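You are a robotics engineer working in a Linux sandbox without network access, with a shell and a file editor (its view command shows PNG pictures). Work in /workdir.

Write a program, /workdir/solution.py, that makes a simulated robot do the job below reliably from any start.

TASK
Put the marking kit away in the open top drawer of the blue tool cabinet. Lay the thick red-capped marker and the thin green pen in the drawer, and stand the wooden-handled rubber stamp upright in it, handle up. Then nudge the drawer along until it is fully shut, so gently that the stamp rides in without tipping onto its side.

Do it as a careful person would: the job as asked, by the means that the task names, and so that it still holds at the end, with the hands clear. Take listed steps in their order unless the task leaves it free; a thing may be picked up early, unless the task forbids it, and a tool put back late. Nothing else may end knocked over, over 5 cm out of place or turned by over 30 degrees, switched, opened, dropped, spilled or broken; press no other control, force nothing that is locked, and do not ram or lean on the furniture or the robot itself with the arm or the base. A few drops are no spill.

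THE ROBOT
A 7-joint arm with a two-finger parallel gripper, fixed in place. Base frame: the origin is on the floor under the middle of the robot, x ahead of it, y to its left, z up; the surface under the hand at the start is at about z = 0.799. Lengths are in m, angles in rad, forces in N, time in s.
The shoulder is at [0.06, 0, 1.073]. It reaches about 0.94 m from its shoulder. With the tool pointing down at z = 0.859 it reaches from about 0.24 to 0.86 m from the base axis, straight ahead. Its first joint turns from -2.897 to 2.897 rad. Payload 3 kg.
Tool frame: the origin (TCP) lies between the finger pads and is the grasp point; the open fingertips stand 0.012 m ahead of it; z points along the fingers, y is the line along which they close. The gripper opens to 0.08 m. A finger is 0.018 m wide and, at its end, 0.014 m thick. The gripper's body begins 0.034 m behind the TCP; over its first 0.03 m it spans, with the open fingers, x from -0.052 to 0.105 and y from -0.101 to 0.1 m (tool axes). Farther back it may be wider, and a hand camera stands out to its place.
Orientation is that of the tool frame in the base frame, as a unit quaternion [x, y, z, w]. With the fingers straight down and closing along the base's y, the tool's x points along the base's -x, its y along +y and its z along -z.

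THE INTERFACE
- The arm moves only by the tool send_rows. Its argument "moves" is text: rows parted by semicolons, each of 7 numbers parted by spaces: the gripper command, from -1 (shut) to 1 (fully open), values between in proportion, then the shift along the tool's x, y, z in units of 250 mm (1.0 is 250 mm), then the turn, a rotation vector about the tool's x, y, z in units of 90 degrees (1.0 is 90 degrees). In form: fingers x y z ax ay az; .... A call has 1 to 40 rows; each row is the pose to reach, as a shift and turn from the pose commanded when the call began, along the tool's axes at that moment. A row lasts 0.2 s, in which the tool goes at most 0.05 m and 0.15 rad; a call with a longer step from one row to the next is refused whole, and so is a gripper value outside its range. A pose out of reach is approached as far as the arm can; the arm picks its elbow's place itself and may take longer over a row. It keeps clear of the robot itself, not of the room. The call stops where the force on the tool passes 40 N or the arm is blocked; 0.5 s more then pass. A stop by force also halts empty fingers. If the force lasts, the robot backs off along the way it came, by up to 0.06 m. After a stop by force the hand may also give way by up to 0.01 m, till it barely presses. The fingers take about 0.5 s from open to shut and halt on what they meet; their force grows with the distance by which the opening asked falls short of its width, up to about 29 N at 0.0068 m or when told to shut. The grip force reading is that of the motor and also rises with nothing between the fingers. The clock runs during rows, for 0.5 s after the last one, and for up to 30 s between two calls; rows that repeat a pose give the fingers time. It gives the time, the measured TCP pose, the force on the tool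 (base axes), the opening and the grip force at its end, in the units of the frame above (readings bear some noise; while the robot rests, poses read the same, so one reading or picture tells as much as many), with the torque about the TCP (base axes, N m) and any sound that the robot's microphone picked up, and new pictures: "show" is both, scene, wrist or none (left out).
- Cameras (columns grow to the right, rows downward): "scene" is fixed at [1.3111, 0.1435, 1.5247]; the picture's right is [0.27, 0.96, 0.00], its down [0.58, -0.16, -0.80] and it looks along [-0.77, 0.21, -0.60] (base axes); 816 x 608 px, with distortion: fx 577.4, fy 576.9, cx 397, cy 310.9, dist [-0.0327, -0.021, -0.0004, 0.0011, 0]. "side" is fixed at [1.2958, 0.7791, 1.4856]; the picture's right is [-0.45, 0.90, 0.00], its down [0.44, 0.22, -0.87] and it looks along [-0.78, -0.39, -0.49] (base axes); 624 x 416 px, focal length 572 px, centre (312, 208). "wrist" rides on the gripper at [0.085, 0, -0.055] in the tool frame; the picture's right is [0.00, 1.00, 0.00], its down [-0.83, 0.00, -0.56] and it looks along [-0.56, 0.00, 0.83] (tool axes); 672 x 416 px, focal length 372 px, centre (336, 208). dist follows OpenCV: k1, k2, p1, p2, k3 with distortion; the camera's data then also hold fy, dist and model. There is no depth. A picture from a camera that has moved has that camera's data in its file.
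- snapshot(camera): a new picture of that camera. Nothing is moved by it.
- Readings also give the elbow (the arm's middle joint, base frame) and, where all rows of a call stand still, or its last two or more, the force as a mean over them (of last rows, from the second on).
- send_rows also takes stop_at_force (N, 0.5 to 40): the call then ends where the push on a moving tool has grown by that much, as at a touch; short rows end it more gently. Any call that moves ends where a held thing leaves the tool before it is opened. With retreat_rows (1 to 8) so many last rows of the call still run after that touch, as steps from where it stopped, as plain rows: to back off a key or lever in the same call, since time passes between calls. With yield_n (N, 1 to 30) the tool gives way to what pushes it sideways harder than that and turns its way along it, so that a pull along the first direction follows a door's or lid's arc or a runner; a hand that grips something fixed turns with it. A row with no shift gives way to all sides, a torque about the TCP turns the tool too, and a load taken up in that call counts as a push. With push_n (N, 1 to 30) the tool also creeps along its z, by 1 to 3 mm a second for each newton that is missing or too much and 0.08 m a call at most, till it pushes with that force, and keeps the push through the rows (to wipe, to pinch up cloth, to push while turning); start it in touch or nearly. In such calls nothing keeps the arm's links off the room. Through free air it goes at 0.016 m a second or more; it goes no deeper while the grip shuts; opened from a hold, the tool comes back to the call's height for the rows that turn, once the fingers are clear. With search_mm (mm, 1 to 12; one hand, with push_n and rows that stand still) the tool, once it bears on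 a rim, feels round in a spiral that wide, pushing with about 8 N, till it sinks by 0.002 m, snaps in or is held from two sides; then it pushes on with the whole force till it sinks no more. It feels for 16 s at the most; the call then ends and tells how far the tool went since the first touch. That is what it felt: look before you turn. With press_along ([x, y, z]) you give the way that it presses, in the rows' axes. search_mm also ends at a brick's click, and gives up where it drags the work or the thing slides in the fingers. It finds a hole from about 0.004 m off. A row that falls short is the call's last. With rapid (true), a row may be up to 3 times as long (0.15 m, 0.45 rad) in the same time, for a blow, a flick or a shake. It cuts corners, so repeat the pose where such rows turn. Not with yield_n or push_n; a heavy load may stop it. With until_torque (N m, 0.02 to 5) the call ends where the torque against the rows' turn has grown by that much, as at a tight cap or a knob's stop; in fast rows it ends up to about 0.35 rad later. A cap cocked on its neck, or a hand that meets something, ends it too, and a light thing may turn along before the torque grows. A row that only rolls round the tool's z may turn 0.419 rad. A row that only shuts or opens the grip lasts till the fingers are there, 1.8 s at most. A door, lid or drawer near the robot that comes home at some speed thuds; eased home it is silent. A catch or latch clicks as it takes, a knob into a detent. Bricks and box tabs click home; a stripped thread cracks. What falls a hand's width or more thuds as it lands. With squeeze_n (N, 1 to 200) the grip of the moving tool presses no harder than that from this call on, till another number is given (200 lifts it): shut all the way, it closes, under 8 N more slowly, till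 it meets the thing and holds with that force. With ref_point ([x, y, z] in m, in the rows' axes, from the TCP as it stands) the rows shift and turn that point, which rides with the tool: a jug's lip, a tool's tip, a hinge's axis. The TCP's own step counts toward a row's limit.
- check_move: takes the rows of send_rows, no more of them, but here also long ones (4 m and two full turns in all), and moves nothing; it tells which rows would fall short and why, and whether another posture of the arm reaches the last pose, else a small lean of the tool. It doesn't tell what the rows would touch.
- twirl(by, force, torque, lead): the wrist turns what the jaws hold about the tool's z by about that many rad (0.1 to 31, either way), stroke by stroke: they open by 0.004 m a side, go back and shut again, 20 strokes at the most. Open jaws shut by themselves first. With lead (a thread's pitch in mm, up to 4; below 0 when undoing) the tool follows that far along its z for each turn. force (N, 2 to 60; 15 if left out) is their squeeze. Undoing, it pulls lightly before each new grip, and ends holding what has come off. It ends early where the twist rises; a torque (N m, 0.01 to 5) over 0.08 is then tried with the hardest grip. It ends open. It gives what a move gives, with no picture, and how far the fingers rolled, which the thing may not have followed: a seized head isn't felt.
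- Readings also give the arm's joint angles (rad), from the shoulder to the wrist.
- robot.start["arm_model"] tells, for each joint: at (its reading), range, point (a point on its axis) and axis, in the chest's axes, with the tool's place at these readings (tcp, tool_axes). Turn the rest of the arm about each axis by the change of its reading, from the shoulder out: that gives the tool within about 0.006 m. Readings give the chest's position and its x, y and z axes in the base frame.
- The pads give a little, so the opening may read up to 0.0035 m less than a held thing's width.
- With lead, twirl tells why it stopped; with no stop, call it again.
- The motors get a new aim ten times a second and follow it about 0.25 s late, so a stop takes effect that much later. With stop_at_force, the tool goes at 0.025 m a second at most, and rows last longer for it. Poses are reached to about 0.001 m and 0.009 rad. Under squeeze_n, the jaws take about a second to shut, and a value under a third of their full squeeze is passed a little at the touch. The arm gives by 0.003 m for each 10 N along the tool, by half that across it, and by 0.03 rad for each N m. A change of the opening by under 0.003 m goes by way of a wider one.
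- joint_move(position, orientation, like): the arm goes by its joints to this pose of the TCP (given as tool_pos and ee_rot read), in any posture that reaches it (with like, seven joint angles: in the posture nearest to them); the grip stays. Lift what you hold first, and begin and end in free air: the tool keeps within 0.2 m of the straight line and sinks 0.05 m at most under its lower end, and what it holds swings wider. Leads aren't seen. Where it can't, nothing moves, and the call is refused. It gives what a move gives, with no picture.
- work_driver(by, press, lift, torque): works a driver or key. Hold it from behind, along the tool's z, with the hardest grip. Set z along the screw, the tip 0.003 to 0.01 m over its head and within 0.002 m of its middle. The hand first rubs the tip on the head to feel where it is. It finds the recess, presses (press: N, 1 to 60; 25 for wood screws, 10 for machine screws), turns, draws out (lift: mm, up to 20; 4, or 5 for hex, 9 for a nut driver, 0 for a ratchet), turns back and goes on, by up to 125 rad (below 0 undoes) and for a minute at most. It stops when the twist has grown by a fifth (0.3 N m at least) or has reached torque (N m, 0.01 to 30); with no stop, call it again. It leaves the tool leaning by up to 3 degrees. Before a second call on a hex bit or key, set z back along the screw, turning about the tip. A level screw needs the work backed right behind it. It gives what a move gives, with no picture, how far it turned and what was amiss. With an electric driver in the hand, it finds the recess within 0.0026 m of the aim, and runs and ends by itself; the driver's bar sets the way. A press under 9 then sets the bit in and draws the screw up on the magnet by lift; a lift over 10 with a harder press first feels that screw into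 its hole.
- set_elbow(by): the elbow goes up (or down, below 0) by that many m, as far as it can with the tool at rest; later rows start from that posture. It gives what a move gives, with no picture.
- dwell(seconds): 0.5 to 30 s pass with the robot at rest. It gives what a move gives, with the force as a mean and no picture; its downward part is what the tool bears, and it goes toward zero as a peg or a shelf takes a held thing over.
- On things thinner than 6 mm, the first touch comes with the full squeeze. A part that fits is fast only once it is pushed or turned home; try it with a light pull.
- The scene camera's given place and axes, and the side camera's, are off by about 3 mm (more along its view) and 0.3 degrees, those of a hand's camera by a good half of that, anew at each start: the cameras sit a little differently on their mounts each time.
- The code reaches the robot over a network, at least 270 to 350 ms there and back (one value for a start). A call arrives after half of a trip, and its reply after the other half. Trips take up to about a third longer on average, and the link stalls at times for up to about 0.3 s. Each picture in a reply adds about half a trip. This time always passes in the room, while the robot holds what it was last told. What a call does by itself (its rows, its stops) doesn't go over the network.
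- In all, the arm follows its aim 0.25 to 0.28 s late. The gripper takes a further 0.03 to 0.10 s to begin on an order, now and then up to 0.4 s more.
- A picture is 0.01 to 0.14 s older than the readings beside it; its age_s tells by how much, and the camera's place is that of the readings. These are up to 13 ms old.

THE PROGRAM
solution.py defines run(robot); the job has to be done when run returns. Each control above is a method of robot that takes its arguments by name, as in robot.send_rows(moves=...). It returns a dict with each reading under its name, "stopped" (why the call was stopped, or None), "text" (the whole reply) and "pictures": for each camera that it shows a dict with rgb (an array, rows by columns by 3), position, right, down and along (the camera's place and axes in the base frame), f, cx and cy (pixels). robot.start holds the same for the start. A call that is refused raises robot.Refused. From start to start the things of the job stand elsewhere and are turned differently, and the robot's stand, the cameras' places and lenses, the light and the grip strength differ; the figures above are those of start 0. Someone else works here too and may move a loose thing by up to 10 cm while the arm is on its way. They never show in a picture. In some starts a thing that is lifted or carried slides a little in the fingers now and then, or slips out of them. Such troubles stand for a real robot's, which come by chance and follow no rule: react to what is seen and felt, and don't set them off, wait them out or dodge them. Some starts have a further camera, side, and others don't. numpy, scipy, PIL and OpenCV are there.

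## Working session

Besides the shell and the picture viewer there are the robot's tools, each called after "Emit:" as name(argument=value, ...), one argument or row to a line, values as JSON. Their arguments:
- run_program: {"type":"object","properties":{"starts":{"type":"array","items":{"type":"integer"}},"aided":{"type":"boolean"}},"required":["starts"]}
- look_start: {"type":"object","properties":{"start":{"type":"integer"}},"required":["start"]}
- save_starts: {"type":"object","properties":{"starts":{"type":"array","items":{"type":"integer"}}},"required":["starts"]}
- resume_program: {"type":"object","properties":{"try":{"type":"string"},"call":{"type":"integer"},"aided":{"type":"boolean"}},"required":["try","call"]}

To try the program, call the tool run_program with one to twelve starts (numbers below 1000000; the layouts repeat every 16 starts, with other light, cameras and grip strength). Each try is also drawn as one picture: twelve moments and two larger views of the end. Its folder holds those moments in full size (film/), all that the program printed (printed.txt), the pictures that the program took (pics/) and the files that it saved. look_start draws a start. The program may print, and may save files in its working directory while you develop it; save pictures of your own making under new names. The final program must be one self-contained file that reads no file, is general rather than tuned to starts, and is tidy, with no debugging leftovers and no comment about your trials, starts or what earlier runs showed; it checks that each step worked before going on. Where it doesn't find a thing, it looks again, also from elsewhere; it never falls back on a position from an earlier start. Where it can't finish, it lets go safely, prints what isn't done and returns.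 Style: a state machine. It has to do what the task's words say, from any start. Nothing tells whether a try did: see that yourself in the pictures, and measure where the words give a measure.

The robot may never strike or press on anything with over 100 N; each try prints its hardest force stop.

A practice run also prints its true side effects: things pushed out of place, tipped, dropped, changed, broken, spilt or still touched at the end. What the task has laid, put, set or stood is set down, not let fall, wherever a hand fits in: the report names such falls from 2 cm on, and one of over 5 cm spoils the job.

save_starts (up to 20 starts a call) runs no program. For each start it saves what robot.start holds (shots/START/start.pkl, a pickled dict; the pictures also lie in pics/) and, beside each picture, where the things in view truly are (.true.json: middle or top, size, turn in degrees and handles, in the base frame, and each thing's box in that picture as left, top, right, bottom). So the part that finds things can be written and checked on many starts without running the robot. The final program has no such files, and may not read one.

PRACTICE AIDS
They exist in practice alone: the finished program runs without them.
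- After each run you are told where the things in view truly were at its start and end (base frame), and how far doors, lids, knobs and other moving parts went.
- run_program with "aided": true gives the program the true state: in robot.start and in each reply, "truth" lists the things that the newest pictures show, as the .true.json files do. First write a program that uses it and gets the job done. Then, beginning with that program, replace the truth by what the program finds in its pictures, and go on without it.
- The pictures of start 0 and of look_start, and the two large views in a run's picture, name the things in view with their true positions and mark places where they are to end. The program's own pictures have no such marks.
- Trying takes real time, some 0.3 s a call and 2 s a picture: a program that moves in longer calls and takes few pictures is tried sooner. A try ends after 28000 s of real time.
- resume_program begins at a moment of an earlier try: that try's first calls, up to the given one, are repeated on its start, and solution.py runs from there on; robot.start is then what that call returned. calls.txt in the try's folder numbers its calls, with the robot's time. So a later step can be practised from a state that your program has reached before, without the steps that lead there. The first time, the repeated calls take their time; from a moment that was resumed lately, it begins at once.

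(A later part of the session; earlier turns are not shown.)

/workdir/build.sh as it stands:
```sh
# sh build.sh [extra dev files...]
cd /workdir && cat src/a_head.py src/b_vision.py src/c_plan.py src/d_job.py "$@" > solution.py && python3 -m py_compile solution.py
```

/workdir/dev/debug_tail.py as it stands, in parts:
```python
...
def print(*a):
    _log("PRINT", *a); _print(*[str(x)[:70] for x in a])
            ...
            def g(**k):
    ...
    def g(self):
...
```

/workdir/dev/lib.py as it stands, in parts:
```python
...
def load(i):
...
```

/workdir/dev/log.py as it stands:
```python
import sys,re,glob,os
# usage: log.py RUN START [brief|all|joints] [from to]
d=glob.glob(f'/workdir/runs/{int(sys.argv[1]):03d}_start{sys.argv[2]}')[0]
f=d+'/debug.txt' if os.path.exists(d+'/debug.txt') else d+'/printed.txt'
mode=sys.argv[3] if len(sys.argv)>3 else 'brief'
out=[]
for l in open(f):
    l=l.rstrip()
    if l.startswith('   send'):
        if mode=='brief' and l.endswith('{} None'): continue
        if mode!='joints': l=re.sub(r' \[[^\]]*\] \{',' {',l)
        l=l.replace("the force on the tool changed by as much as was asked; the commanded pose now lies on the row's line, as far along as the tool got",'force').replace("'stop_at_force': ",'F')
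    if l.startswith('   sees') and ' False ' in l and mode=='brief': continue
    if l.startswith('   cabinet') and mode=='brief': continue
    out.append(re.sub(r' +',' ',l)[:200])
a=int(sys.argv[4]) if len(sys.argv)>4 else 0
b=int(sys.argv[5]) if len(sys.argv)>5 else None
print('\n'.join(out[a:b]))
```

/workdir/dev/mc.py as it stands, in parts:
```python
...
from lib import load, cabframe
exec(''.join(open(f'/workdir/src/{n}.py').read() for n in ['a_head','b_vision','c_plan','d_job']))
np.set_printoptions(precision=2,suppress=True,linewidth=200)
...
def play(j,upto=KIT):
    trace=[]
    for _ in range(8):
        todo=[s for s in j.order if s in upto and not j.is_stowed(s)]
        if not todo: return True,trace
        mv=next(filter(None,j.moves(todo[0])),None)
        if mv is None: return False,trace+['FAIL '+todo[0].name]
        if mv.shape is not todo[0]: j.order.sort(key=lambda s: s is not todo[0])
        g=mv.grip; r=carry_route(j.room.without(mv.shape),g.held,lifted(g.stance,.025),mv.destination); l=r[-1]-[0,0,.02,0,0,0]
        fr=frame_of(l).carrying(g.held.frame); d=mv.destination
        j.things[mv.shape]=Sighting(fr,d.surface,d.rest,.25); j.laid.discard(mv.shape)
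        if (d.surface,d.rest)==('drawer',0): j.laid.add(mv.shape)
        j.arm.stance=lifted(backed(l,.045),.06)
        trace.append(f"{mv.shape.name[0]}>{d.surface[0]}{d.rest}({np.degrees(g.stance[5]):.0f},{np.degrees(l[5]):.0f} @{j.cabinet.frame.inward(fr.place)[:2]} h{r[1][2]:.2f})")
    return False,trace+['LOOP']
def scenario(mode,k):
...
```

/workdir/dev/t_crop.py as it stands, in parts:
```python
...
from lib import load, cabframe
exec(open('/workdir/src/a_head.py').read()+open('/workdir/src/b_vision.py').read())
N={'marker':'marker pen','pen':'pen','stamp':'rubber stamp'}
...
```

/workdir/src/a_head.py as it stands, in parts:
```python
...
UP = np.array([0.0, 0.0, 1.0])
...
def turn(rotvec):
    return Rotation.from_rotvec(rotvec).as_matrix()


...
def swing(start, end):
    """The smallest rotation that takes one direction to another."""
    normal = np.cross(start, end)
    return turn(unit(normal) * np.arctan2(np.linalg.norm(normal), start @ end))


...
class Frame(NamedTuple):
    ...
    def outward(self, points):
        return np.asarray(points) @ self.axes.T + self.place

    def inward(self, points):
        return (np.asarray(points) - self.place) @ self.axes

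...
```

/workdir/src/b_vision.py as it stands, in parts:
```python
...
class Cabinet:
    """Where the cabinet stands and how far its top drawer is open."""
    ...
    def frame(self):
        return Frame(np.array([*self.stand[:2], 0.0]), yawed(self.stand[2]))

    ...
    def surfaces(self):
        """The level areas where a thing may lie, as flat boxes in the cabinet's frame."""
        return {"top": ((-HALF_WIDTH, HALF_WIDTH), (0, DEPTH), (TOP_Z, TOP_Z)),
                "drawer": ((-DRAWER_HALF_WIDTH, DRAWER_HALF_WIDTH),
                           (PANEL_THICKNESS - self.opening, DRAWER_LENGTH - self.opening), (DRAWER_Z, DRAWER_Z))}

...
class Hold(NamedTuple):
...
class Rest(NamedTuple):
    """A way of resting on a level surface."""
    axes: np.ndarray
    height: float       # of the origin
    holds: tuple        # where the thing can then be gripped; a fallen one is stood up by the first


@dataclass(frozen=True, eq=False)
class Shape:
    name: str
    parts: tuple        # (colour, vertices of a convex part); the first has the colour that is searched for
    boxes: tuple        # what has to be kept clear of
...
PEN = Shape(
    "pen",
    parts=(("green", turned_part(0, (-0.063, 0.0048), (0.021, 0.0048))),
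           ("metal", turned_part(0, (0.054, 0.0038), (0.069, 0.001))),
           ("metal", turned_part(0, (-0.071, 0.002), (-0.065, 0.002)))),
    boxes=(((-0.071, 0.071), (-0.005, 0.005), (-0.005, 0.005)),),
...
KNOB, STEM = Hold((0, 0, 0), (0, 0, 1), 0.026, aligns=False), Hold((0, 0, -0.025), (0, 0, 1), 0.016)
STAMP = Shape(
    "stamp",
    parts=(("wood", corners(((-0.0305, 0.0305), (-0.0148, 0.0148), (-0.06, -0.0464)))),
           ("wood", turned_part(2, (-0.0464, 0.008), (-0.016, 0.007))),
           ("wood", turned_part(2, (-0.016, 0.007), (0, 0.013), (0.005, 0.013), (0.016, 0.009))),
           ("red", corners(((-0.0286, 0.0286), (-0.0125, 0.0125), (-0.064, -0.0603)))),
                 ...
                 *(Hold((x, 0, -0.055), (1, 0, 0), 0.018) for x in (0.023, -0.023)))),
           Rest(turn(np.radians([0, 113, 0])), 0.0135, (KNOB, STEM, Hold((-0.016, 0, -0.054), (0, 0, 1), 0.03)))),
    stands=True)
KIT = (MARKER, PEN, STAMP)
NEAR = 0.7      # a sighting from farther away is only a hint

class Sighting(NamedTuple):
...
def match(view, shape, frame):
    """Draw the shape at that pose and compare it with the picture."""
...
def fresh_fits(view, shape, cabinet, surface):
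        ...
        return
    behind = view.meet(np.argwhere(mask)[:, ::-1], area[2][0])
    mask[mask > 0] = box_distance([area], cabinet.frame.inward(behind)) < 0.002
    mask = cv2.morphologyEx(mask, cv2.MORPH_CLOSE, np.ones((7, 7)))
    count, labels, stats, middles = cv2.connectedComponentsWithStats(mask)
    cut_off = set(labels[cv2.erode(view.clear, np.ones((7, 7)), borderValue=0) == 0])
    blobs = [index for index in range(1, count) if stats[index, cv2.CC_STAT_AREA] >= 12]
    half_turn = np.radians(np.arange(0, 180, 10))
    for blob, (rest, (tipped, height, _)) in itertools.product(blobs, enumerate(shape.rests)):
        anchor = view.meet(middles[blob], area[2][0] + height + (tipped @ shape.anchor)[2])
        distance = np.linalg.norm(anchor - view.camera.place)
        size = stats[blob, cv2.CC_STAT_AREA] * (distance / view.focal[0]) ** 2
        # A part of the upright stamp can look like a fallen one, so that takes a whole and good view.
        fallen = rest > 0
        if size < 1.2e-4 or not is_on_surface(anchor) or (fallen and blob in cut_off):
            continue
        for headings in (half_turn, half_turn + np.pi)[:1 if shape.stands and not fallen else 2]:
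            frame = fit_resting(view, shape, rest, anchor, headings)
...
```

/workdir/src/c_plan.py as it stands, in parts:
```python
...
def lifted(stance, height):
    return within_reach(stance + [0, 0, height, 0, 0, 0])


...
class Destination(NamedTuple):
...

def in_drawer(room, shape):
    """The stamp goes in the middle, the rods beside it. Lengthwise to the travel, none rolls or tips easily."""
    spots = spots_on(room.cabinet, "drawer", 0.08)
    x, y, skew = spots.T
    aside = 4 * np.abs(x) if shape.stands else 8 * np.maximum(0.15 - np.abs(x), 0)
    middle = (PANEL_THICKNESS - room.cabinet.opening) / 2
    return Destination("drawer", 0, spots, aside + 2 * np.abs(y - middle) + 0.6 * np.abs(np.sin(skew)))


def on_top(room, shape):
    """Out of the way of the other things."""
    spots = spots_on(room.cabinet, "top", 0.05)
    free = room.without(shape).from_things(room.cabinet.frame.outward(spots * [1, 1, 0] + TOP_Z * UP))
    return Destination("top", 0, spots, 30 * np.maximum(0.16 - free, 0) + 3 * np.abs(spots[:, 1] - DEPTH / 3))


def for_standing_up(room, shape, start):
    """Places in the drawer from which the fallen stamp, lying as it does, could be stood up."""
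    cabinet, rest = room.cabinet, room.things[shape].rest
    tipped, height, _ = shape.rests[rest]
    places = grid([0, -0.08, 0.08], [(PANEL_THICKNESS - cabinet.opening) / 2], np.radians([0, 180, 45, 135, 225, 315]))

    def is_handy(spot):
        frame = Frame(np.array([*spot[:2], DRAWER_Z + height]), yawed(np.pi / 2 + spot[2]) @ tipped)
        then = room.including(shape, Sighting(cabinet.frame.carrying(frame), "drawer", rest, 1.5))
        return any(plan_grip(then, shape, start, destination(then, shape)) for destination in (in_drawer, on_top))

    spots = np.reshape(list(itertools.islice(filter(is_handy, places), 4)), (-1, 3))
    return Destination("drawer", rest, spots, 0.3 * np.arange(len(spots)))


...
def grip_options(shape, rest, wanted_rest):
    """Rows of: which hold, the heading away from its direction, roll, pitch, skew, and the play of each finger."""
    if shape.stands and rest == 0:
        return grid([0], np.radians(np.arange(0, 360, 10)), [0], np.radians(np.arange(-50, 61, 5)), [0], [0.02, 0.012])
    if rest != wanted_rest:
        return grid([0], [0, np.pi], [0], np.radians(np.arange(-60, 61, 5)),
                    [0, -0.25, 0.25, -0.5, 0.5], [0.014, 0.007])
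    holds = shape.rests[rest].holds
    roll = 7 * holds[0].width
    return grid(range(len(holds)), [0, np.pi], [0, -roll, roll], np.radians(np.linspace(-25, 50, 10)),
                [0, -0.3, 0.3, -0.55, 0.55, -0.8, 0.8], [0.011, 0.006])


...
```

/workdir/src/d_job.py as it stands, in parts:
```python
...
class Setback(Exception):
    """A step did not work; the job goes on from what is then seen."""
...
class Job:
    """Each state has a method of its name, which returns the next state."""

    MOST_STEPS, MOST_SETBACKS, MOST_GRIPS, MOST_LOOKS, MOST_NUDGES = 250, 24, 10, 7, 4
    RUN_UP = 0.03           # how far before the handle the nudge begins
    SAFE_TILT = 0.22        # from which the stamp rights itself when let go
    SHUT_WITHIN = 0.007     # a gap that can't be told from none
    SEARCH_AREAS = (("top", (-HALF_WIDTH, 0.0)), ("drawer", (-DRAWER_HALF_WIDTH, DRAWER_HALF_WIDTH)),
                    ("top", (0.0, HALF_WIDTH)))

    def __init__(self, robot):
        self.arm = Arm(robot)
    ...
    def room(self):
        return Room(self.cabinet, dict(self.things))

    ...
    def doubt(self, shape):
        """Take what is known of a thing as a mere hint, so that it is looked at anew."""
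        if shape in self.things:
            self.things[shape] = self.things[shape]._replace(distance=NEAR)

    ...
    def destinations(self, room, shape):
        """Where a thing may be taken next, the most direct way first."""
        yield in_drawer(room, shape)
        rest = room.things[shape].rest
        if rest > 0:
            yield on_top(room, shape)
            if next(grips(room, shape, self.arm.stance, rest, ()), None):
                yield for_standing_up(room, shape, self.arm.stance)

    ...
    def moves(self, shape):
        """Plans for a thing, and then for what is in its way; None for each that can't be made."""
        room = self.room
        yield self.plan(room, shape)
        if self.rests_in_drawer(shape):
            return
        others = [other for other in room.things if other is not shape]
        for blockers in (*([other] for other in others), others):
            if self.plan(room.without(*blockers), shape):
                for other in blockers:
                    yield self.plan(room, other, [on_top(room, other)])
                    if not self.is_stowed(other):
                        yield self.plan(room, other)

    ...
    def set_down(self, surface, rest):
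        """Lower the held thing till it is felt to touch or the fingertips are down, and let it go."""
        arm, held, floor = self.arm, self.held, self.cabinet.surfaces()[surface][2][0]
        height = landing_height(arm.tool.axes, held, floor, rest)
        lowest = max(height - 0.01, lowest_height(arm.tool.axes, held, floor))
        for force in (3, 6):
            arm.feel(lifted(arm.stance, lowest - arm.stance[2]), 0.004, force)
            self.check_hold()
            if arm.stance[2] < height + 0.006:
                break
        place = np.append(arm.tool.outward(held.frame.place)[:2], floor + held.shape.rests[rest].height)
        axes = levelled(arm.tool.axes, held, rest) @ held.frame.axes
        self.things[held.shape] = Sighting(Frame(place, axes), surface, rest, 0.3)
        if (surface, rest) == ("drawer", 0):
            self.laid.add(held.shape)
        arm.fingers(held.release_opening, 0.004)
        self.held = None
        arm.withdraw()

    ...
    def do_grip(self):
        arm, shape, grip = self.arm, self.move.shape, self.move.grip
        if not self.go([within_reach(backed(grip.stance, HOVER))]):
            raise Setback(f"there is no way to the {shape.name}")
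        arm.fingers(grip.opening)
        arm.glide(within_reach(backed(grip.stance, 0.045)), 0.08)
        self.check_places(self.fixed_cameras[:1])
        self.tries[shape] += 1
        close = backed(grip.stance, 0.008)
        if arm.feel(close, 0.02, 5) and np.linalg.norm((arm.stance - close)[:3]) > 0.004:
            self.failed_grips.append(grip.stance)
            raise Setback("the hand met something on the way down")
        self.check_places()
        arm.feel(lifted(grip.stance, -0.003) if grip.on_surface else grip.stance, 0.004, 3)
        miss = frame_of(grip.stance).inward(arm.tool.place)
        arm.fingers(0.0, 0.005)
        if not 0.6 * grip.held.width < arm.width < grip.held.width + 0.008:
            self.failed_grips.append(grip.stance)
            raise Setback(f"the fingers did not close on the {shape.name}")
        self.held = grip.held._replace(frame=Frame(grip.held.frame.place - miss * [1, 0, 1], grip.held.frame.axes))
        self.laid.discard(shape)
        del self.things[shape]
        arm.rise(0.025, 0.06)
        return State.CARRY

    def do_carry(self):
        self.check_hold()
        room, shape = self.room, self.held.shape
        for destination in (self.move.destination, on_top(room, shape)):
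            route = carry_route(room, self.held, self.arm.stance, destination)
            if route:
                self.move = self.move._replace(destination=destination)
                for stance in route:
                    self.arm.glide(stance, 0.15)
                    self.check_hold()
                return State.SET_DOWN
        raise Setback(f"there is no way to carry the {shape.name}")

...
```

```bash
cd /workdir && python3 - <<'E'
def sub(f, a, b):
    p=f'/workdir/src/{f}.py'; s=open(p).read()
    assert s.count(a)==1,(f,a,s.count(a))
    open(p,'w').write(s.replace(a,b))
sub('b_vision','''    holds: tuple        # where the thing can then be gripped; a fallen one is stood up by the first
''','''    holds: tuple        # where the thing can then be gripped; a fallen one is stood up by the first
    righted: int = 0    # the rest in which it is let go when it is put away from this one

    @property
    def lasts(self):
        return bool(self.holds)
''')
sub('b_vision','''           Rest(turn(np.radians([0, 113, 0])), 0.0135, (KNOB, STEM, Hold((-0.016, 0, -0.054), (0, 0, 1), 0.03)))),
''','''           Rest(turn(np.radians([0, 113, 0])), 0.0135,
                (KNOB, STEM, Hold((-0.016, 0, -0.054), (0, 0, 1), 0.03)), righted=3),
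           Rest(turn(np.radians([0, 28, 0])), 0.07, ())),       # on an end of its sole, from where it rocks upright
''')
sub('b_vision','''    for blob, (rest, (tipped, height, _)) in itertools.product(blobs, enumerate(shape.rests)):
''','''    rests = [(index, rest.axes, rest.height) for index, rest in enumerate(shape.rests) if rest.lasts]
    for blob, (rest, tipped, height) in itertools.product(blobs, rests):
''')
sub('c_plan','''def in_drawer(room, shape):''','''def in_drawer(room, shape, rest):''')
sub('c_plan','''    return Destination("drawer", 0, spots, aside''','''    return Destination("drawer", rest, spots, aside''')
sub('c_plan','''def on_top(room, shape):''','''def on_top(room, shape, rest):''')
sub('c_plan','''    return Destination("top", 0, spots, 30''','''    return Destination("top", rest, spots, 30''')
sub('c_plan','''    tipped, height, _ = shape.rests[rest]
''','''    tipped, height, _, righted = shape.rests[rest]
''')
sub('c_plan','''destination(then, shape)) for destination in (in_drawer, on_top))''','''where(then, shape, righted)) for where in (in_drawer, on_top))''')
sub('c_plan','''def for_standing_up(''','''def righted_rest(room, shape):
    return shape.rests[room.things[shape].rest].righted


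def for_standing_up(''')
sub('d_job','''        yield in_drawer(room, shape)
        rest = room.things[shape].rest
        if rest > 0:
            yield on_top(room, shape)
''','''        yield in_drawer(room, shape, righted_rest(room, shape))
        rest = room.things[shape].rest
        if rest > 0:
            yield on_top(room, shape, righted_rest(room, shape))
''')
sub('d_job','''[on_top(room, other)]''','''[on_top(room, other, righted_rest(room, other))]''')
sub('d_job','''(self.move.destination, on_top(room, shape)):''','''(self.move.destination, on_top(room, shape, self.move.destination.rest)):''')
sub('d_job','''        if (surface, rest) == ("drawer", 0):
            self.laid.add(held.shape)
''','''        if not held.shape.rests[rest].lasts:
            self.doubt(held.shape)
        if surface == "drawer":
            self.laid.add(held.shape)
''')
sub('d_job','''        if shape.stands and rest == 0:
            seen = fit_held''','''        if shape.stands and rest == shape.rests[self.move.seen.rest].righted:
            seen = fit_held''')
p='/workdir/dev/mc.py'; s=open(p).read()
s=s.replace('''        j.things[mv.shape]=Sighting(fr,d.surface,d.rest,.25); j.laid.discard(mv.shape)
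        if (d.surface,d.rest)==('drawer',0): j.laid.add(mv.shape)
''','''        rr=d.rest
        if rr==3:
            rr=0; ax=swing(fr.axes[:,2],UP)@fr.axes; fr=Frame(fr.outward([0,0,-.064])*[1,1,0]+UP*(j.cabinet.surfaces()[d.surface][2][0]+.064),ax)
        j.things[mv.shape]=Sighting(fr,d.surface,rr,.25); j.laid.discard(mv.shape)
        if d.surface=='drawer': j.laid.add(mv.shape)
''')
open(p,'w').write(s)
E
(OMP_NUM_THREADS=1 timeout 560 python3 dev/mc.py fallen2 0 12 v > /tmp/a.txt 2>&1 & OMP_NUM_THREADS=1 timeout 560 python3 dev/mc.py fallen2 12 12 v > /tmp/b.txt 2>&1; wait); cut -c1-260 /tmp/a.txt /tmp/b.txt
```

```text
0 stamp [ 0.08 -0.23] dir 15 r0.61 s>d3(30,-54 @[ 0.02 -0.14] h0.93) 0s
1 stamp [0.01 0.03] dir 142 r0.69 FAIL stamp 6s
2 stamp [-0.14 -0.22] dir -67 r0.33 s>d2(17,17 @[ 0.   -0.17] h0.90) s>d3(30,-55 @[ 0.02 -0.16] h0.90) 3s
3 stamp [-0.25 -0.25] dir -72 r0.38 s>d2(33,33 @[-0.   -0.17] h0.96) s>d3(30,-49 @[ 0.01 -0.14] h0.90) 5s
4 stamp [ 0.27 -0.14] dir 36 r0.75 s>d2(-8,-8 @[-0.   -0.17] h0.96) s>d3(30,-55 @[-0.   -0.17] h1.00) 4s
5 stamp [ 0.18 -0.02] dir -129 r0.79 p>t0(0,0 @[-0.19  0.11] h1.13) s>d3(-25,54 @[ 0.02 -0.23] h0.90) p>d0(0,-0 @[ 0.15 -0.17] h1.01) 8s
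6 stamp [ 0.02 -0.21] dir 133 r0.53 s>d3(35,-50 @[ 0.02 -0.17] h0.90) 0s
7 stamp [0.08 0.01] dir 9 r0.72 FAIL stamp 5s
8 stamp [ 0.17 -0.  ] dir 141 r0.73 FAIL stamp 5s
9 stamp [ 0.22 -0.23] dir -143 r0.62 s>d2(-8,-8 @[ 0.   -0.17] h0.93) s>d3(30,-55 @[ 0.02 -0.16] h0.90) 4s
10 stamp [ 0.27 -0.26] dir -62 r0.87 FAIL stamp 1s
11 stamp [-0.22 -0.15] dir -98 r0.47 s>d2(33,33 @[ 0.   -0.17] h0.87) s>d3(30,-55 @[ 0.02 -0.16] h1.00) 4s
fallen2 8 of 12
12 stamp [-0.15  0.03] dir 113 r0.55 FAIL stamp 5s
13 stamp [ 0.22 -0.01] dir 22 r0.85 FAIL stamp 2s
14 stamp [ 0.2 -0.2] dir -107 r0.79 s>d2(-8,-8 @[ 0.   -0.17] h0.90) s>d3(30,-55 @[ 0.01 -0.17] h0.90) 2s
15 stamp [ 0.12 -0.02] dir 124 r0.78 s>d2(-17,-17 @[ 0.   -0.17] h0.90) s>d3(30,-55 @[ 0.03 -0.16] h0.90) 2s
16 stamp [ 0.04 -0.17] dir 34 r0.59 s>d3(30,-55 @[ 0.01 -0.17] h0.90) 0s
17 stamp [ 0.21 -0.28] dir -69 r0.76 s>d2(25,25 @[ 0.   -0.17] h0.93) s>d3(30,-55 @[ 0.01 -0.17] h0.90) 2s
18 stamp [-0.06 -0.06] dir 101 r0.51 s>d2(0,0 @[ 0.   -0.17] h0.90) s>d3(30,-55 @[ 0.02 -0.16] h0.90) 3s
19 stamp [-0.05  0.02] dir 99 r0.71 FAIL stamp 5s
20 stamp [-0.13 -0.16] dir 89 r0.37 s>d2(17,17 @[ 0.   -0.17] h0.85) s>d3(30,-55 @[-0.   -0.17] h1.03) 5s
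21 stamp [ 0.11 -0.26] dir -73 r0.56 s>d2(17,17 @[ 0.   -0.17] h0.90) s>d3(30,-55 @[ 0.02 -0.16] h0.90) 2s
22 stamp [-0.08 -0.26] dir 32 r0.41 s>d3(45,-39 @[ 0.02 -0.16] h0.93) 0s
23 stamp [ 0.12 -0.09] dir 136 r0.70 s>d2(0,0 @[-0.   -0.17] h0.93) s>d3(30,-55 @[ 0.01 -0.17] h0.90) 3s
fallen2 9 of 12
```

```bash
cd /workdir && python3 - <<'E'
def sub(f, a, b):
    p=f'/workdir/src/{f}.py'; s=open(p).read()
    assert s.count(a)==1,(f,a,s.count(a))
    open(p,'w').write(s.replace(a,b))
sub('b_vision','''                (KNOB, STEM, Hold((-0.016, 0, -0.054), (0, 0, 1), 0.03)), righted=3),
''','''                (KNOB, STEM, Hold((-0.016, 0, -0.054), (0, 0, 1), 0.03), Hold((-0.026, 0, -0.055), (0, 1, 0), 0.02)),
                righted=3),
''')
E
cat > /tmp/t.py <<'E'
import sys; sys.argv=['x']+sys.argv[1:]
src=open('/workdir/dev/mc.py').read().split("if __name__")[0]; exec(src)
for k in map(int,sys.argv[1:]):
    j,sh=scenario('fallen2',k); f=j.things[sh].frame; v=j.cabinet.frame.axes.T@f.axes[:,2]
    t=time.time(); ok,tr=play(j); print(k,j.cabinet.frame.inward(f.place)[:2],round(np.degrees(np.arctan2(v[1],v[0]))),' '.join(tr),round(time.time()-t),flush=True)
E
(OMP_NUM_THREADS=1 python3 /tmp/t.py 1 7 8 & OMP_NUM_THREADS=1 python3 /tmp/t.py 12 13 19 10; wait)
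```

```text
12 [-0.15  0.03] 113 FAIL stamp 8
1 [0.01 0.03] 142 FAIL stamp 8
13 [ 0.22 -0.01] 22 FAIL stamp 3
7 [0.08 0.01] 9 FAIL stamp 8
19 [-0.05  0.02] 99 FAIL stamp 8
10 [ 0.27 -0.26] -62 s>d2(25,25 @[ 0.   -0.17] h0.93) s>d3(30,-49 @[ 0.   -0.14] h0.90) 3
8 [ 0.17 -0.  ] 141 FAIL stamp 8
```

```bash
cd /workdir && python3 - <<'E'
p='/workdir/src/b_vision.py'; s=open(p).read()
a='''                (KNOB, STEM, Hold((-0.016, 0, -0.054), (0, 0, 1), 0.03), Hold((-0.026, 0, -0.055), (0, 1, 0), 0.02)),
                righted=3),
'''
assert a in s
open(p,'w').write(s.replace(a,'''                (KNOB, STEM, Hold((-0.016, 0, -0.054), (0, 0, 1), 0.03)), righted=3),
'''))
E
cat > dev/tail_end.py <<'E'


# ---- DEV ONLY: lay the stamp on the end of its block once, to practise standing it up
object.__setattr__(STAMP, "rests", STAMP.rests + (Rest(turn(np.radians([0, 85, 0])), 0.036, ()),))
_dest = Job.destinations
def _dest2(self, room, shape):
    if shape is STAMP and self.tries[STAMP] == 0:
        rng = np.random.default_rng(int(abs(self.arm.robot.start["tool_pos"][0]) * 1e4))
        d = in_drawer(room, shape, 4)
        yield d._replace(costs=rng.uniform(0, 6, len(d.costs)))
    yield from _dest(self, room, shape)
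Job.destinations = _dest2
E
sh build.sh dev/debug_tail.py dev/tail_end.py && echo ok
```

```text
ok
```

Emit:
run_program(
  starts=[0,2,4,6,9,11],
  aided=true,
)

```text
start 0: the program ran to its end; ended at 337 s after 134 calls; force stops 0; side effects: none; picture: runs/019_start0/film.png
truly, at the start (base frame, m): marker pen middle [0.431, 0.718, 0.969], turned -65.0 degrees; top tool cabinet drawer inside top [0.55, 0.299, 0.799], turned 0.0 degrees; pen middle [0.275, 0.706, 0.965], turned -102.0 degrees; rubber stamp middle [0.434, 0.602, 0.999], turned -72.0 degrees; top tool cabinet drawer middle [0.55, 0.199, 0.841], slid to 0.36 (shut 0.0, open 0.375)
truly, at the end (base frame, m): marker pen middle [0.723, 0.685, 0.808], turned -91.0 degrees; pen middle [0.638, 0.624, 0.804], turned -90.0 degrees; rubber stamp middle [0.555, 0.63, 0.838], turned -75.0 degrees; top tool cabinet drawer middle [0.55, 0.559, 0.841], slid to -0.0 (shut 0.0, open 0.375); lab beaker middle [0.73, 0.56, 1.007], turned 90.0 degrees; polishing cloth middle [0.581, 0.67, 0.961]; measuring jug middle [0.76, 0.75, 1.032], turned 90.0 degrees; second tool cabinet drawer middle [0.55, 0.559, 0.694], slid to 0.0 (shut 0.0, open 0.375)
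truly, parts that move: top tool cabinet drawer slides from 0 (shut) to 375 (open) mm: 360 at the start, -0 to 360 on the way, -0 at the end; second tool cabinet drawer slides from 0 (shut) to 375 (open) mm: 0 at the start, 0 to 0 on the way, 0 at the end; third tool cabinet drawer slides from 0 (shut) to 375 (open) mm: 0 at the start, 0 to 0 on the way, 0 at the end
grip: the marker is not where it was
The kit is put away and the drawer is shut.

start 2: the program ran to its end; ended at 307 s after 119 calls; force stops 0; side effects: none; picture: runs/019_start2/film.png
truly, at the start (base frame, m): marker pen middle [0.292, 0.614, 0.969], turned -105.0 degrees; top tool cabinet drawer inside top [0.4, 0.349, 0.799], turned 0.0 degrees; pen middle [0.093, 0.627, 0.965], turned -84.0 degrees; rubber stamp middle [0.29, 0.846, 0.999], turned -91.0 degrees; top tool cabinet drawer middle [0.4, 0.249, 0.841], slid to 0.36 (shut 0.0, open 0.375)
truly, at the end (base frame, m): marker pen middle [0.549, 0.678, 0.808], turned -90.0 degrees; pen middle [0.248, 0.765, 0.804], turned -90.0 degrees; rubber stamp middle [0.415, 0.682, 0.838], turned -60.0 degrees; top tool cabinet drawer middle [0.4, 0.609, 0.841], slid to -0.0 (shut 0.0, open 0.375); polishing cloth middle [0.43, 0.72, 0.961]; lab beaker middle [0.63, 0.654, 1.007], turned 90.0 degrees; measuring jug middle [0.61, 0.8, 1.032], turned 90.0 degrees; second tool cabinet drawer middle [0.4, 0.609, 0.694], slid to 0.0 (shut 0.0, open 0.375)
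truly, parts that move: top tool cabinet drawer slides from 0 (shut) to 375 (open) mm: 360 at the start, -0 to 360 on the way, -0 at the end; second tool cabinet drawer slides from 0 (shut) to 375 (open) mm: 0 at the start, 0 to 0 on the way, 0 at the end; third tool cabinet drawer slides from 0 (shut) to 375 (open) mm: 0 at the start, 0 to 0 on the way, 0 at the end
The kit is put away and the drawer is shut.

start 4: the program ran to its end; ended at 301 s after 117 calls; force stops 0; side effects: none; picture: runs/019_start4/film.png
truly, at the start (base frame, m): marker pen middle [0.745, 0.213, 0.969], turned -119.0 degrees; top tool cabinet drawer inside top [0.53, -0.177, 0.799], turned -45.0 degrees; pen middle [0.624, 0.152, 0.965], turned -67.0 degrees; rubber stamp middle [0.537, 0.239, 0.999], turned 56.0 degrees; top tool cabinet drawer middle [0.459, -0.248, 0.841], slid to 0.36 (shut 0.0, open 0.375)
truly, at the end (base frame, m): marker pen middle [0.866, -0.052, 0.808], turned -135.0 degrees; pen middle [0.802, 0.011, 0.804], turned -135.0 degrees; rubber stamp middle [0.748, 0.071, 0.838], turned 60.0 degrees; top tool cabinet drawer middle [0.713, 0.006, 0.841], slid to -0.0 (shut 0.0, open 0.375); polishing cloth middle [0.813, 0.063, 0.961]; lab beaker middle [0.903, -0.129, 1.007], turned 45.0 degrees; measuring jug middle [0.997, -0.007, 1.032], turned 45.0 degrees; second tool cabinet drawer middle [0.713, 0.006, 0.694], slid to 0.0 (shut 0.0, open 0.375)
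truly, parts that move: top tool cabinet drawer slides from 0 (shut) to 375 (open) mm: 360 at the start, -0 to 360 on the way, -0 at the end; second tool cabinet drawer slides from 0 (shut) to 375 (open) mm: 0 at the start, 0 to 0 on the way, 0 at the end
The kit is put away and the drawer is shut.

start 6: the program ran to its end; ended at 531 s after 224 calls; force stops 0; side effects: none; picture: runs/019_start6/film.png
truly, at the start (base frame, m): marker pen middle [0.197, 0.64, 0.969], turned -72.0 degrees; top tool cabinet drawer inside top [0.45, 0.399, 0.799], turned 0.0 degrees; pen middle [0.177, 0.814, 0.965], turned -92.0 degrees; rubber stamp middle [0.238, 0.871, 0.999], turned -177.0 degrees; top tool cabinet drawer middle [0.45, 0.299, 0.841], slid to 0.36 (shut 0.0, open 0.375)
truly, at the end (base frame, m): marker pen middle [0.604, 0.728, 0.807], turned -90.0 degrees; pen middle [0.264, 0.724, 0.803], turned 47.0 degrees; rubber stamp middle [0.359, 0.79, 0.838], turned -105.0 degrees; top tool cabinet drawer middle [0.45, 0.659, 0.841], slid to -0.0 (shut 0.0, open 0.375); lab beaker middle [0.618, 0.66, 1.007], turned 90.0 degrees; polishing cloth middle [0.481, 0.77, 0.961]; measuring jug middle [0.66, 0.85, 1.032], turned 90.0 degrees; second tool cabinet drawer middle [0.45, 0.659, 0.694], slid to 0.0 (shut 0.0, open 0.375)
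truly, parts that move: top tool cabinet drawer slides from 0 (shut) to 375 (open) mm: 360 at the start, -0 to 360 on the way, -0 at the end; second tool cabinet drawer slides from 0 (shut) to 375 (open) mm: 0 at the start, 0 to 0 on the way, 0 at the end; third tool cabinet drawer slides from 0 (shut) to 375 (open) mm: 0 at the start, 0 to 0 on the way, 0 at the end
carry: the move was stopped in row 2: the held thing left the tool; th
carry: the move was stopped in row 12: the held thing left the tool; t
carry: the move was stopped in row 12: the held thing left the tool; t
carry: the move was stopped in row 24: the held thing left the tool; t
The kit is put away and the drawer is shut.

start 9: the program ran to its end; ended at 351 s after 155 calls; force stops 0; side effects: none; picture: runs/019_start9/film.png
truly, at the start (base frame, m): marker pen middle [0.284, 0.753, 0.969], turned -84.0 degrees; top tool cabinet drawer inside top [0.4, 0.349, 0.799], turned 0.0 degrees; pen middle [0.334, 0.518, 0.965], turned -165.0 degrees; rubber stamp middle [0.247, 0.894, 0.999], turned -36.0 degrees; top tool cabinet drawer middle [0.4, 0.249, 0.841], slid to 0.36 (shut 0.0, open 0.375)
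truly, at the end (base frame, m): marker pen middle [0.548, 0.675, 0.807], turned -90.0 degrees; pen middle [0.252, 0.677, 0.804], turned -120.0 degrees; rubber stamp middle [0.402, 0.677, 0.838], turned 89.0 degrees; top tool cabinet drawer middle [0.4, 0.609, 0.841], slid to -0.0 (shut 0.0, open 0.375); polishing cloth middle [0.431, 0.72, 0.961]; lab beaker middle [0.691, 0.61, 1.007], turned 90.0 degrees; measuring jug middle [0.61, 0.8, 1.032], turned 90.0 degrees; second tool cabinet drawer middle [0.4, 0.609, 0.694], slid to 0.0 (shut 0.0, open 0.375)
truly, parts that move: top tool cabinet drawer slides from 0 (shut) to 375 (open) mm: 360 at the start, -0 to 360 on the way, -0 at the end; second tool cabinet drawer slides from 0 (shut) to 375 (open) mm: 0 at the start, 0 to 0 on the way, 0 at the end; third tool cabinet drawer slides from 0 (shut) to 375 (open) mm: 0 at the start, 0 to 0 on the way, 0 at the end
carry: the move was stopped in row 10: the held thing left the tool; t
carry: the move was stopped in row 8: the held thing left the tool; th
carry: the move was stopped in row 12: the held thing left the tool; t
The kit is put away and the drawer is shut.

start 11: the program ran to its end; ended at 250 s after 108 calls; force stops 1, the hardest at 40 N; side effects: none; picture: runs/019_start11/film.png
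truly, at the start (base frame, m): marker pen middle [0.63, 0.385, 0.969], turned 57.0 degrees; top tool cabinet drawer inside top [0.636, 0.07, 0.799], turned -45.0 degrees; pen middle [0.624, 0.467, 0.965], turned 59.0 degrees; rubber stamp middle [0.816, 0.401, 0.999], turned 142.0 degrees; top tool cabinet drawer middle [0.565, -0.001, 0.841], slid to 0.36 (shut 0.0, open 0.375)
truly, at the end (base frame, m): marker pen middle [0.973, 0.19, 0.808], turned 45.0 degrees; pen middle [0.718, 0.404, 0.804], turned -165.0 degrees; rubber stamp middle [0.865, 0.3, 0.838], turned 46.0 degrees; top tool cabinet drawer middle [0.82, 0.254, 0.841], slid to -0.0 (shut 0.0, open 0.375); lab beaker middle [0.953, 0.122, 1.007], turned 45.0 degrees; polishing cloth middle [0.92, 0.31, 0.961]; measuring jug middle [1.103, 0.24, 1.032], turned 45.0 degrees; second tool cabinet drawer middle [0.82, 0.254, 0.694], slid to 0.0 (shut 0.0, open 0.375)
truly, parts that move: top tool cabinet drawer slides from 0 (shut) to 375 (open) mm: 360 at the start, -0 to 360 on the way, -0 at the end; second tool cabinet drawer slides from 0 (shut) to 375 (open) mm: 0 at the start, 0 to 0 on the way, 0 at the end; third tool cabinet drawer slides from 0 (shut) to 375 (open) mm: 0 at the start, 0 to 0 on the way, 0 at the end
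grip: the fingers did not close on the pen
The kit is put away and the drawer is shut.
```

```bash
cd /workdir && for s in 0 2 4 6 9; do echo == $s; python3 dev/log.py 19 $s brief | grep -E "^(GRIP|SET_DOWN|PRINT|SEARCH)|sees stamp|held fit" | grep -A60 "GRIP.*stamp" | grep -v "^ sees.*top 0" | cut -c1-130 | uniq | head -40; done
```

```text
== 0
GRIP #67 stamp>drawer4
SET_DOWN #81 stamp>drawer4
 sees stamp True drawer 2 [0.3814 0.2465 0.8125] -150 0.2 [0.91 1. ] err 2mm tilt 110
 sees stamp True drawer 2 [0.3806 0.2459 0.8125] -149 0.16 [0.96 1. ] err 2mm tilt 110
GRIP #92 stamp>drawer3
 sees stamp True drawer 2 [0.3806 0.246 0.8125] -150 0.12 [0.95 1. ] err 2mm tilt 110
 sees stamp True drawer 2 [0.3806 0.246 0.8125] -150 0.09 [0.88 1. ] err 2mm tilt 110
SET_DOWN #106 stamp>drawer3
 held fit (array([-0.004 , 0. , 0.0015]), array([-0.02, -0.08, 0.02]), array([0.97, 0.96])) [0.81 0.96]
SEARCH #113 stamp
 sees stamp True drawer 0 [0.5548 0.2709 0.863 ] 105 0.25 [1. 1.] err 1mm tilt 0
 sees stamp True drawer 0 [0.5555 0.2701 0.863 ] 105 0.33 [0.99 1. ] err 1mm tilt 0
PRINT The kit is put away and the drawer is shut.
== 2
GRIP #52 stamp>drawer4
SET_DOWN #66 stamp>drawer4
 sees stamp True drawer 2 [0.4163 0.3186 0.8125] -175 0.2 [0.92 1. ] err 4mm tilt 110
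 sees stamp True drawer 2 [0.4173 0.3187 0.8125] -175 0.16 [0.94 1. ] err 3mm tilt 110
GRIP #77 stamp>drawer3
 sees stamp True drawer 2 [0.4173 0.3191 0.8125] -174 0.12 [0.92 1. ] err 3mm tilt 110
 sees stamp True drawer 2 [0.4163 0.3186 0.8125] -175 0.09 [0.83 1. ] err 4mm tilt 110
SET_DOWN #91 stamp>drawer3
 held fit (array([-0.005 , 0. , 0.0007]), array([ 0.01, -0.1 , 0.02]), array([0.94, 0.95])) [0.73 0.96]
SEARCH #98 stamp
 sees stamp True drawer 0 [0.4129 0.322 0.863 ] 119 0.25 [0.99 1. ] err 2mm tilt 0
 sees stamp True drawer 0 [0.4133 0.3222 0.863 ] 120 0.47 [0.99 1. ] err 2mm tilt 0
PRINT The kit is put away and the drawer is shut.
== 4
GRIP #52 stamp>drawer4
SET_DOWN #67 stamp>drawer4
 sees stamp True drawer 2 [ 0.4301 -0.1289 0.8125] 118 0.2 [0.93 1. ] err 3mm tilt 110
 sees stamp True drawer 2 [ 0.4309 -0.1284 0.8125] 119 0.16 [0.97 1. ] err 3mm tilt 110
GRIP #76 stamp>drawer3
 sees stamp True drawer 2 [ 0.4309 -0.1285 0.8125] 120 0.12 [0.95 1. ] err 3mm tilt 110
 sees stamp True drawer 2 [ 0.4308 -0.1273 0.8125] 120 0.09 [0.88 1. ] err 4mm tilt 110
SET_DOWN #90 stamp>drawer3
 held fit (array([-0.005 , 0. , -0.0023]), array([ 0. , -0.1, -0. ]), array([0.95, 0.93])) [0.75 0.97]
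SEARCH #97 stamp
 sees stamp True drawer 0 [ 0.494 -0.1836 0.863 ] 60 0.25 [0.99 1. ] err 1mm tilt 0
 sees stamp True drawer 0 [ 0.4949 -0.183 0.863 ] 60 0.39 [0.98 1. ] err 1mm tilt 0
PRINT The kit is put away and the drawer is shut.
== 6
GRIP #77 stamp>drawer0
PRINT carry: the move was stopped in row 12: the held thing left the tool; the commanded pose is now the measured one
 sees stamp True top 1 [0.3155 0.7179 0.9735] 43 0.29 [0.95 1. ] err 1mm tilt 92
 sees stamp True top 1 [0.3183 0.7164 0.9735] 43 0.18 [0.91 1. ] err 3mm tilt 92
GRIP #101 stamp>drawer0
 sees stamp True top 1 [0.318 0.7168 0.9735] 43 0.14 [0.9 1. ] err 2mm tilt 92
 sees stamp True top 1 [0.318 0.7175 0.9735] 44 0.11 [0.89 1. ] err 2mm tilt 92
PRINT carry: the move was stopped in row 12: the held thing left the tool; the commanded pose is now the measured one
SEARCH #123 stamp
 sees stamp True drawer 1 [0.518 0.3467 0.8125] -140 0.24 [0.94 1. ] err 2mm tilt 92
 sees stamp True drawer 1 [0.5156 0.348 0.8125] -140 0.18 [0.9 1. ] err 2mm tilt 92
GRIP #133 stamp>drawer0
 sees stamp True drawer 1 [0.5149 0.3481 0.8125] -139 0.14 [0.89 1. ] err 2mm tilt 92
 sees stamp True drawer 1 [0.5156 0.3473 0.8125] -139 0.11 [0.89 1. ] err 1mm tilt 92
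PRINT carry: the move was stopped in row 24: the held thing left the tool; the commanded pose is now the measured one
SEARCH #154 stamp
 sees stamp True drawer 1 [0.293 0.3358 0.8125] -91 0.24 [0.95 1. ] err 2mm tilt 92
 sees stamp True drawer 1 [0.2925 0.3333 0.8125] -90 0.17 [0.92 1. ] err 2mm tilt 92
GRIP #164 stamp>drawer1
 sees stamp True drawer 1 [0.2925 0.3333 0.8125] -90 0.17 [0.9 0.83] err 2mm tilt 92
 sees stamp True drawer 1 [0.2925 0.3333 0.8125] -90 0.17 [0.92 0.53] err 2mm tilt 92
SET_DOWN #176 stamp>drawer1
 sees stamp True drawer 1 [0.4539 0.3708 0.8125] -90 0.19 [0.93 1. ] err 2mm tilt 92
 sees stamp True drawer 1 [0.4564 0.3708 0.8125] -90 0.19 [0.94 1. ] err 4mm tilt 92
GRIP #187 stamp>drawer0
 sees stamp True drawer 1 [0.4569 0.3708 0.8125] -90 0.16 [0.95 1. ] err 5mm tilt 92
 sees stamp True drawer 1 [0.4569 0.3708 0.8125] -90 0.16 [0.98 0.66] err 5mm tilt 92
SET_DOWN #200 stamp>drawer0
 held fit None [1. 0.31]
 sees stamp True drawer 0 [0.3592 0.43 0.863 ] -103 0.21 [0.96 1. ] err 0mm tilt 0
 sees stamp True drawer 0 [0.3617 0.4315 0.863 ] -104 0.48 [0.99 1. ] err 3mm tilt 0
PRINT The kit is put away and the drawer is shut.
== 9
GRIP #117 stamp>drawer0
SET_DOWN #131 stamp>drawer0
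 held fit None [0.99 0.42]
 sees stamp True drawer 0 [0.4006 0.316 0.863 ] -91 0.22 [1. 1.] err 2mm tilt 0
 sees stamp True drawer 0 [0.4006 0.314 0.863 ] -90 0.47 [0.99 1. ] err 3mm tilt 0
PRINT The kit is put away and the drawer is shut.
```

```bash
cd /workdir && grep -B14 -A12 "passed its limit" runs/019_start11/debug.txt | cut -c1-250; grep -B16 -A3 "did not close" runs/019_start11/debug.txt | cut -c1-250
```

```text
   grip [ 0.611  0.448  0.973  1.032 -0.     0.   ] 0.032 [-0.024 -0.     0.008]
   send #31 66.9 2 [0.6119, 0.4474, 1.0624] [0.7, 0.4, 0.2] 0.0798 0.0 [0.955, 0.562, -0.377, 1.33, 0.213, 1.29, -0.459] {} None
   send #32 68.7 3 [0.6118, 0.4474, 1.0625] [-0.5, 0.6, -0.5] 0.0322 0.1 [0.955, 0.56, -0.377, 1.332, 0.213, 1.29, -0.459] {} None
   send #33 70.7 6 [0.6118, 0.449, 1.0189] [-0.4, 0.0, -0.6] 0.0322 0.1 [0.958, 0.585, -0.363, 1.407, 0.209, 1.185, -0.457] {} None
   sees marker False drawer 0 [ 0.7168 -0.0626  0.808 ] 45 0.23 [0. 0.] err 2mm tilt 0
   sees pen True top 0 [0.6228 0.4682 0.965 ] 59 0.14 [0.94 1.  ] err 2mm tilt 0
   sees stamp False top 0 [0.8155 0.3999 1.024 ] 143 0.45 [0. 0.] err 1mm tilt 0
   cabinet [0.7349 0.1667 5.4979] None 1648
   send #36 75.1 10 [0.6107, 0.4481, 0.9803] [0.4, -0.5, -0.7] 0.0322 0.0 [0.949, 0.611, -0.346, 1.463, 0.22, 1.105, -0.473] {'stop_at_force': 5} None
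   sees marker False drawer 0 [ 0.7168 -0.0626  0.808 ] 45 0.23 [0. 0.] err 2mm tilt 0
   sees pen True top 0 [0.6233 0.4691 0.965 ] 59 0.11 [0.96 0.95] err 2mm tilt 0
   sees stamp False top 0 [0.8155 0.3999 1.024 ] 143 0.45 [0. 0.] err 1mm tilt 0
   cabinet [0.7348 0.1667 5.4979] None 1648
   send #38 79.2 13 [0.6123, 0.4482, 0.9722] [-0.1, 0.4, 2.9] 0.0322 0.1 [0.946, 0.621, -0.34, 1.464, 0.223, 1.089, -0.475] {'stop_at_force': 3} None
   send #39 80.2 7 [0.6125, 0.448, 0.9722] [-0.5, -1.6, 1.1] 0.0269 0.0 [0.944, 0.625, -0.34, 1.459, 0.222, 1.096, -0.473] {} stopped in row 1: the force on the tool passed its limit at 40 N (the readings are from after the stop); the commanded pose 
PRINT grip: the fingers did not close on the pen
RECOVER #39 
   send #40 81.6 2 [0.6126, 0.4481, 0.9723] [0.6, -0.5, -0.7] 0.0401 0.1 [0.944, 0.625, -0.34, 1.459, 0.222, 1.096, -0.475] {} None
   send #41 83.8 7 [0.6132, 0.448, 1.0168] [-0.3, 0.2, 0.2] 0.0401 0.0 [0.937, 0.586, -0.34, 1.403, 0.201, 1.187, -0.463] {} None
   send #42 85.8 6 [0.6125, 0.449, 1.0794] [0.0, 0.2, -0.6] 0.0401 0.0 [0.923, 0.555, -0.337, 1.288, 0.182, 1.328, -0.445] {} None
   send #43 87.2 2 [0.6126, 0.4489, 1.079] [0.6, 0.8, -0.1] 0.08 0.1 [0.923, 0.557, -0.337, 1.288, 0.182, 1.328, -0.445] {} None
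   sees marker False drawer 0 [ 0.7168 -0.0626  0.808 ] 45 0.23 [0. 0.] err 2mm tilt 0
   sees pen True top 0 [0.6232 0.468  0.965 ] 59 0.19 [0.96 1.  ] err 1mm tilt 0
   sees stamp False top 0 [0.8155 0.3999 1.024 ] 143 0.45 [0.85 0.24] err 1mm tilt 0
   cabinet [0.7347 0.1667 5.4974] None 1648
CHOOSE #46 
APPROACH #46 pen>drawer0
GRIP #30 pen>drawer0
   grip [ 0.611  0.448  0.973  1.032 -0.     0.   ] 0.032 [-0.024 -0.     0.008]
   send #31 66.9 2 [0.6119, 0.4474, 1.0624] [0.7, 0.4, 0.2] 0.0798 0.0 [0.955, 0.562, -0.377, 1.33, 0.213, 1.29, -0.459] {} None
   send #32 68.7 3 [0.6118, 0.4474, 1.0625] [-0.5, 0.6, -0.5] 0.0322 0.1 [0.955, 0.56, -0.377, 1.332, 0.213, 1.29, -0.459] {} None
   send #33 70.7 6 [0.6118, 0.449, 1.0189] [-0.4, 0.0, -0.6] 0.0322 0.1 [0.958, 0.585, -0.363, 1.407, 0.209, 1.185, -0.457] {} None
   sees marker False drawer 0 [ 0.7168 -0.0626  0.808 ] 45 0.23 [0. 0.] err 2mm tilt 0
   sees pen True top 0 [0.6228 0.4682 0.965 ] 59 0.14 [0.94 1.  ] err 2mm tilt 0
   sees stamp False top 0 [0.8155 0.3999 1.024 ] 143 0.45 [0. 0.] err 1mm tilt 0
   cabinet [0.7349 0.1667 5.4979] None 1648
   send #36 75.1 10 [0.6107, 0.4481, 0.9803] [0.4, -0.5, -0.7] 0.0322 0.0 [0.949, 0.611, -0.346, 1.463, 0.22, 1.105, -0.473] {'stop_at_force': 5} None
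   sees marker False drawer 0 [ 0.7168 -0.0626  0.808 ] 45 0.23 [0. 0.] err 2mm tilt 0
   sees pen True top 0 [0.6233 0.4691 0.965 ] 59 0.11 [0.96 0.95] err 2mm tilt 0
   sees stamp False top 0 [0.8155 0.3999 1.024 ] 143 0.45 [0. 0.] err 1mm tilt 0
   cabinet [0.7348 0.1667 5.4979] None 1648
   send #38 79.2 13 [0.6123, 0.4482, 0.9722] [-0.1, 0.4, 2.9] 0.0322 0.1 [0.946, 0.621, -0.34, 1.464, 0.223, 1.089, -0.475] {'stop_at_force': 3} None
   send #39 80.2 7 [0.6125, 0.448, 0.9722] [-0.5, -1.6, 1.1] 0.0269 0.0 [0.944, 0.625, -0.34, 1.459, 0.222, 1.096, -0.473] {} stopped in row 1: the force on the tool passed its limit at 40 N (the readings are from after the stop); the commanded pose 
PRINT grip: the fingers did not close on the pen
RECOVER #39 
   send #40 81.6 2 [0.6126, 0.4481, 0.9723] [0.6, -0.5, -0.7] 0.0401 0.1 [0.944, 0.625, -0.34, 1.459, 0.222, 1.096, -0.475] {} None
   send #41 83.8 7 [0.6132, 0.448, 1.0168] [-0.3, 0.2, 0.2] 0.0401 0.0 [0.937, 0.586, -0.34, 1.403, 0.201, 1.187, -0.463] {} None
```

```bash
cd /workdir && python3 - <<'E'
import glob,re,collections,numpy as np
err=collections.defaultdict(list); first=collections.Counter(); firstn=collections.Counter(); zs=[]
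for f in sorted(glob.glob('/workdir/runs/*/debug.txt')):
    run=int(f.split('/')[-2][:3])
    if run not in (10,11,12,13,17,18,19) : continue
    L=open(f).read().split('\n'); seen=set(); cur=None; isfirst=False; ev=[]
    for i,l in enumerate(L):
        m=re.match(r'GRIP #\d+ (\w+)>',l)
        if m: who=m.group(1); g=np.array(re.search(r'\[(.*?)\]',L[i+1]).group(1).split(),float)
        m=re.match(r"\s+send #\d+ \S+ \d+ \[(.*?)\] \[(.*?)\].*'stop_at_force': 3\} (\S+)",l)
        if m and state=='GRIP':
            z=float(m.group(1).split(',')[2]); err[who,m.group(3)].append(z-g[2])
        m=re.match(r'([A-Z_]+) #',l)
        if m: state=m.group(1)
        m=re.match(r'CARRY #\d+ (\w+)>',l)
        if m:
            cur=m.group(1); isfirst=cur not in seen; seen.add(cur); firstn[cur]+=isfirst; ev.append(cur[0])
        if l.startswith('PRINT') and ('left the tool' in l or 'no longer' in l):
            first[cur]+=isfirst; ev[-1]=ev[-1].upper()
    if any(e.isupper() for e in ev): print(f.split('/')[-2],''.join(ev))
for k,v in err.items(): print(k,len(v),np.round(np.percentile(v,[0,10,50,90,100])*1000,1))
print(first,firstn)
E
```

```text
010_start100 mpSss
010_start101 MmPPpsSs
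010_start109 mpSsss
012_start202 mPpSsss
012_start207 mpSSSss
013_start212 mPps
013_start213 mpSss
013_start216 mpSSsS
013_start219 mpSs
013_start220 mPpSsSs
017_start5008 mpSSSSsSSs
017_start5009 Mmps
017_start70005 mPpSss
017_start900008 Mmps
017_start900011 mPPps
018_start3014 mPpSsss
019_start6 MmpSSSss
019_start9 MMMmps
('marker', 'None') 67 [-1.1 -0.6  0.1  0.9  2. ]
('pen', 'stopped') 68 [-1.2 -0.9 -0.6 -0.4 -0.4]
('stamp', 'None') 108 [-1.7 -0.8  0.1  0.9  2. ]
('pen', 'None') 2 [-0.9 -0.9 -0.9 -0.8 -0.8]
Counter({'stamp': 12, 'pen': 7, 'marker': 5}) Counter({'marker': 60, 'pen': 60, 'stamp': 60})
```

```bash
cd /workdir && python3 - <<'E'
def sub(f, a, b):
    p=f'/workdir/src/{f}.py'; s=open(p).read()
    assert s.count(a)==1,(f,a,s.count(a))
    open(p,'w').write(s.replace(a,b))
sub('d_job','lifted(grip.stance, -0.003) if','lifted(grip.stance, -0.005) if')
sub('d_job','= 250, 24, 10, 7, 4','= 400, 40, 16, 7, 4')
E
cat > dev/tail_fail.py <<'E'


# ---- DEV ONLY: provoke the ways of giving up
_run1 = run
def run(robot):
    k = int(abs(robot.start["tool_pos"][0]) * 1e4) % 1
    mode = {0.3987: 'blind', }.get(round(robot.start["tool_pos"][0], 4), None) or ('nocarry' if robot.start["tool_pos"][1] > 0 else 'nocab')
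    print("MODE", mode)
    g = globals()
    if mode == 'blind':
        f = g['find_thing']; g['find_thing'] = lambda views, shape, *a: None if shape is PEN else f(views, shape, *a)
    if mode == 'nocarry':
        def carry(self):
            raise Setback("DEV no way to carry")
        Job.do_carry = carry
    if mode == 'nocab':
        Cabinet.find = classmethod(lambda cls, views: None)
    _run1(robot)
E
sh build.sh dev/debug_tail.py dev/tail_fail.py && python3 - <<'E'
import pickle
for i in range(4): print(i, pickle.load(open(f'/workdir/shots/{i}/start.pkl','rb'))['tool_pos'])
E
```

```text
0 [0.3987, 0.2834, 1.1871]
1 [0.0747, -0.486, 1.1629]
2 [0.1389, 0.4349, 1.2076]
3 [0.0736, 0.3669, 1.2466]
```

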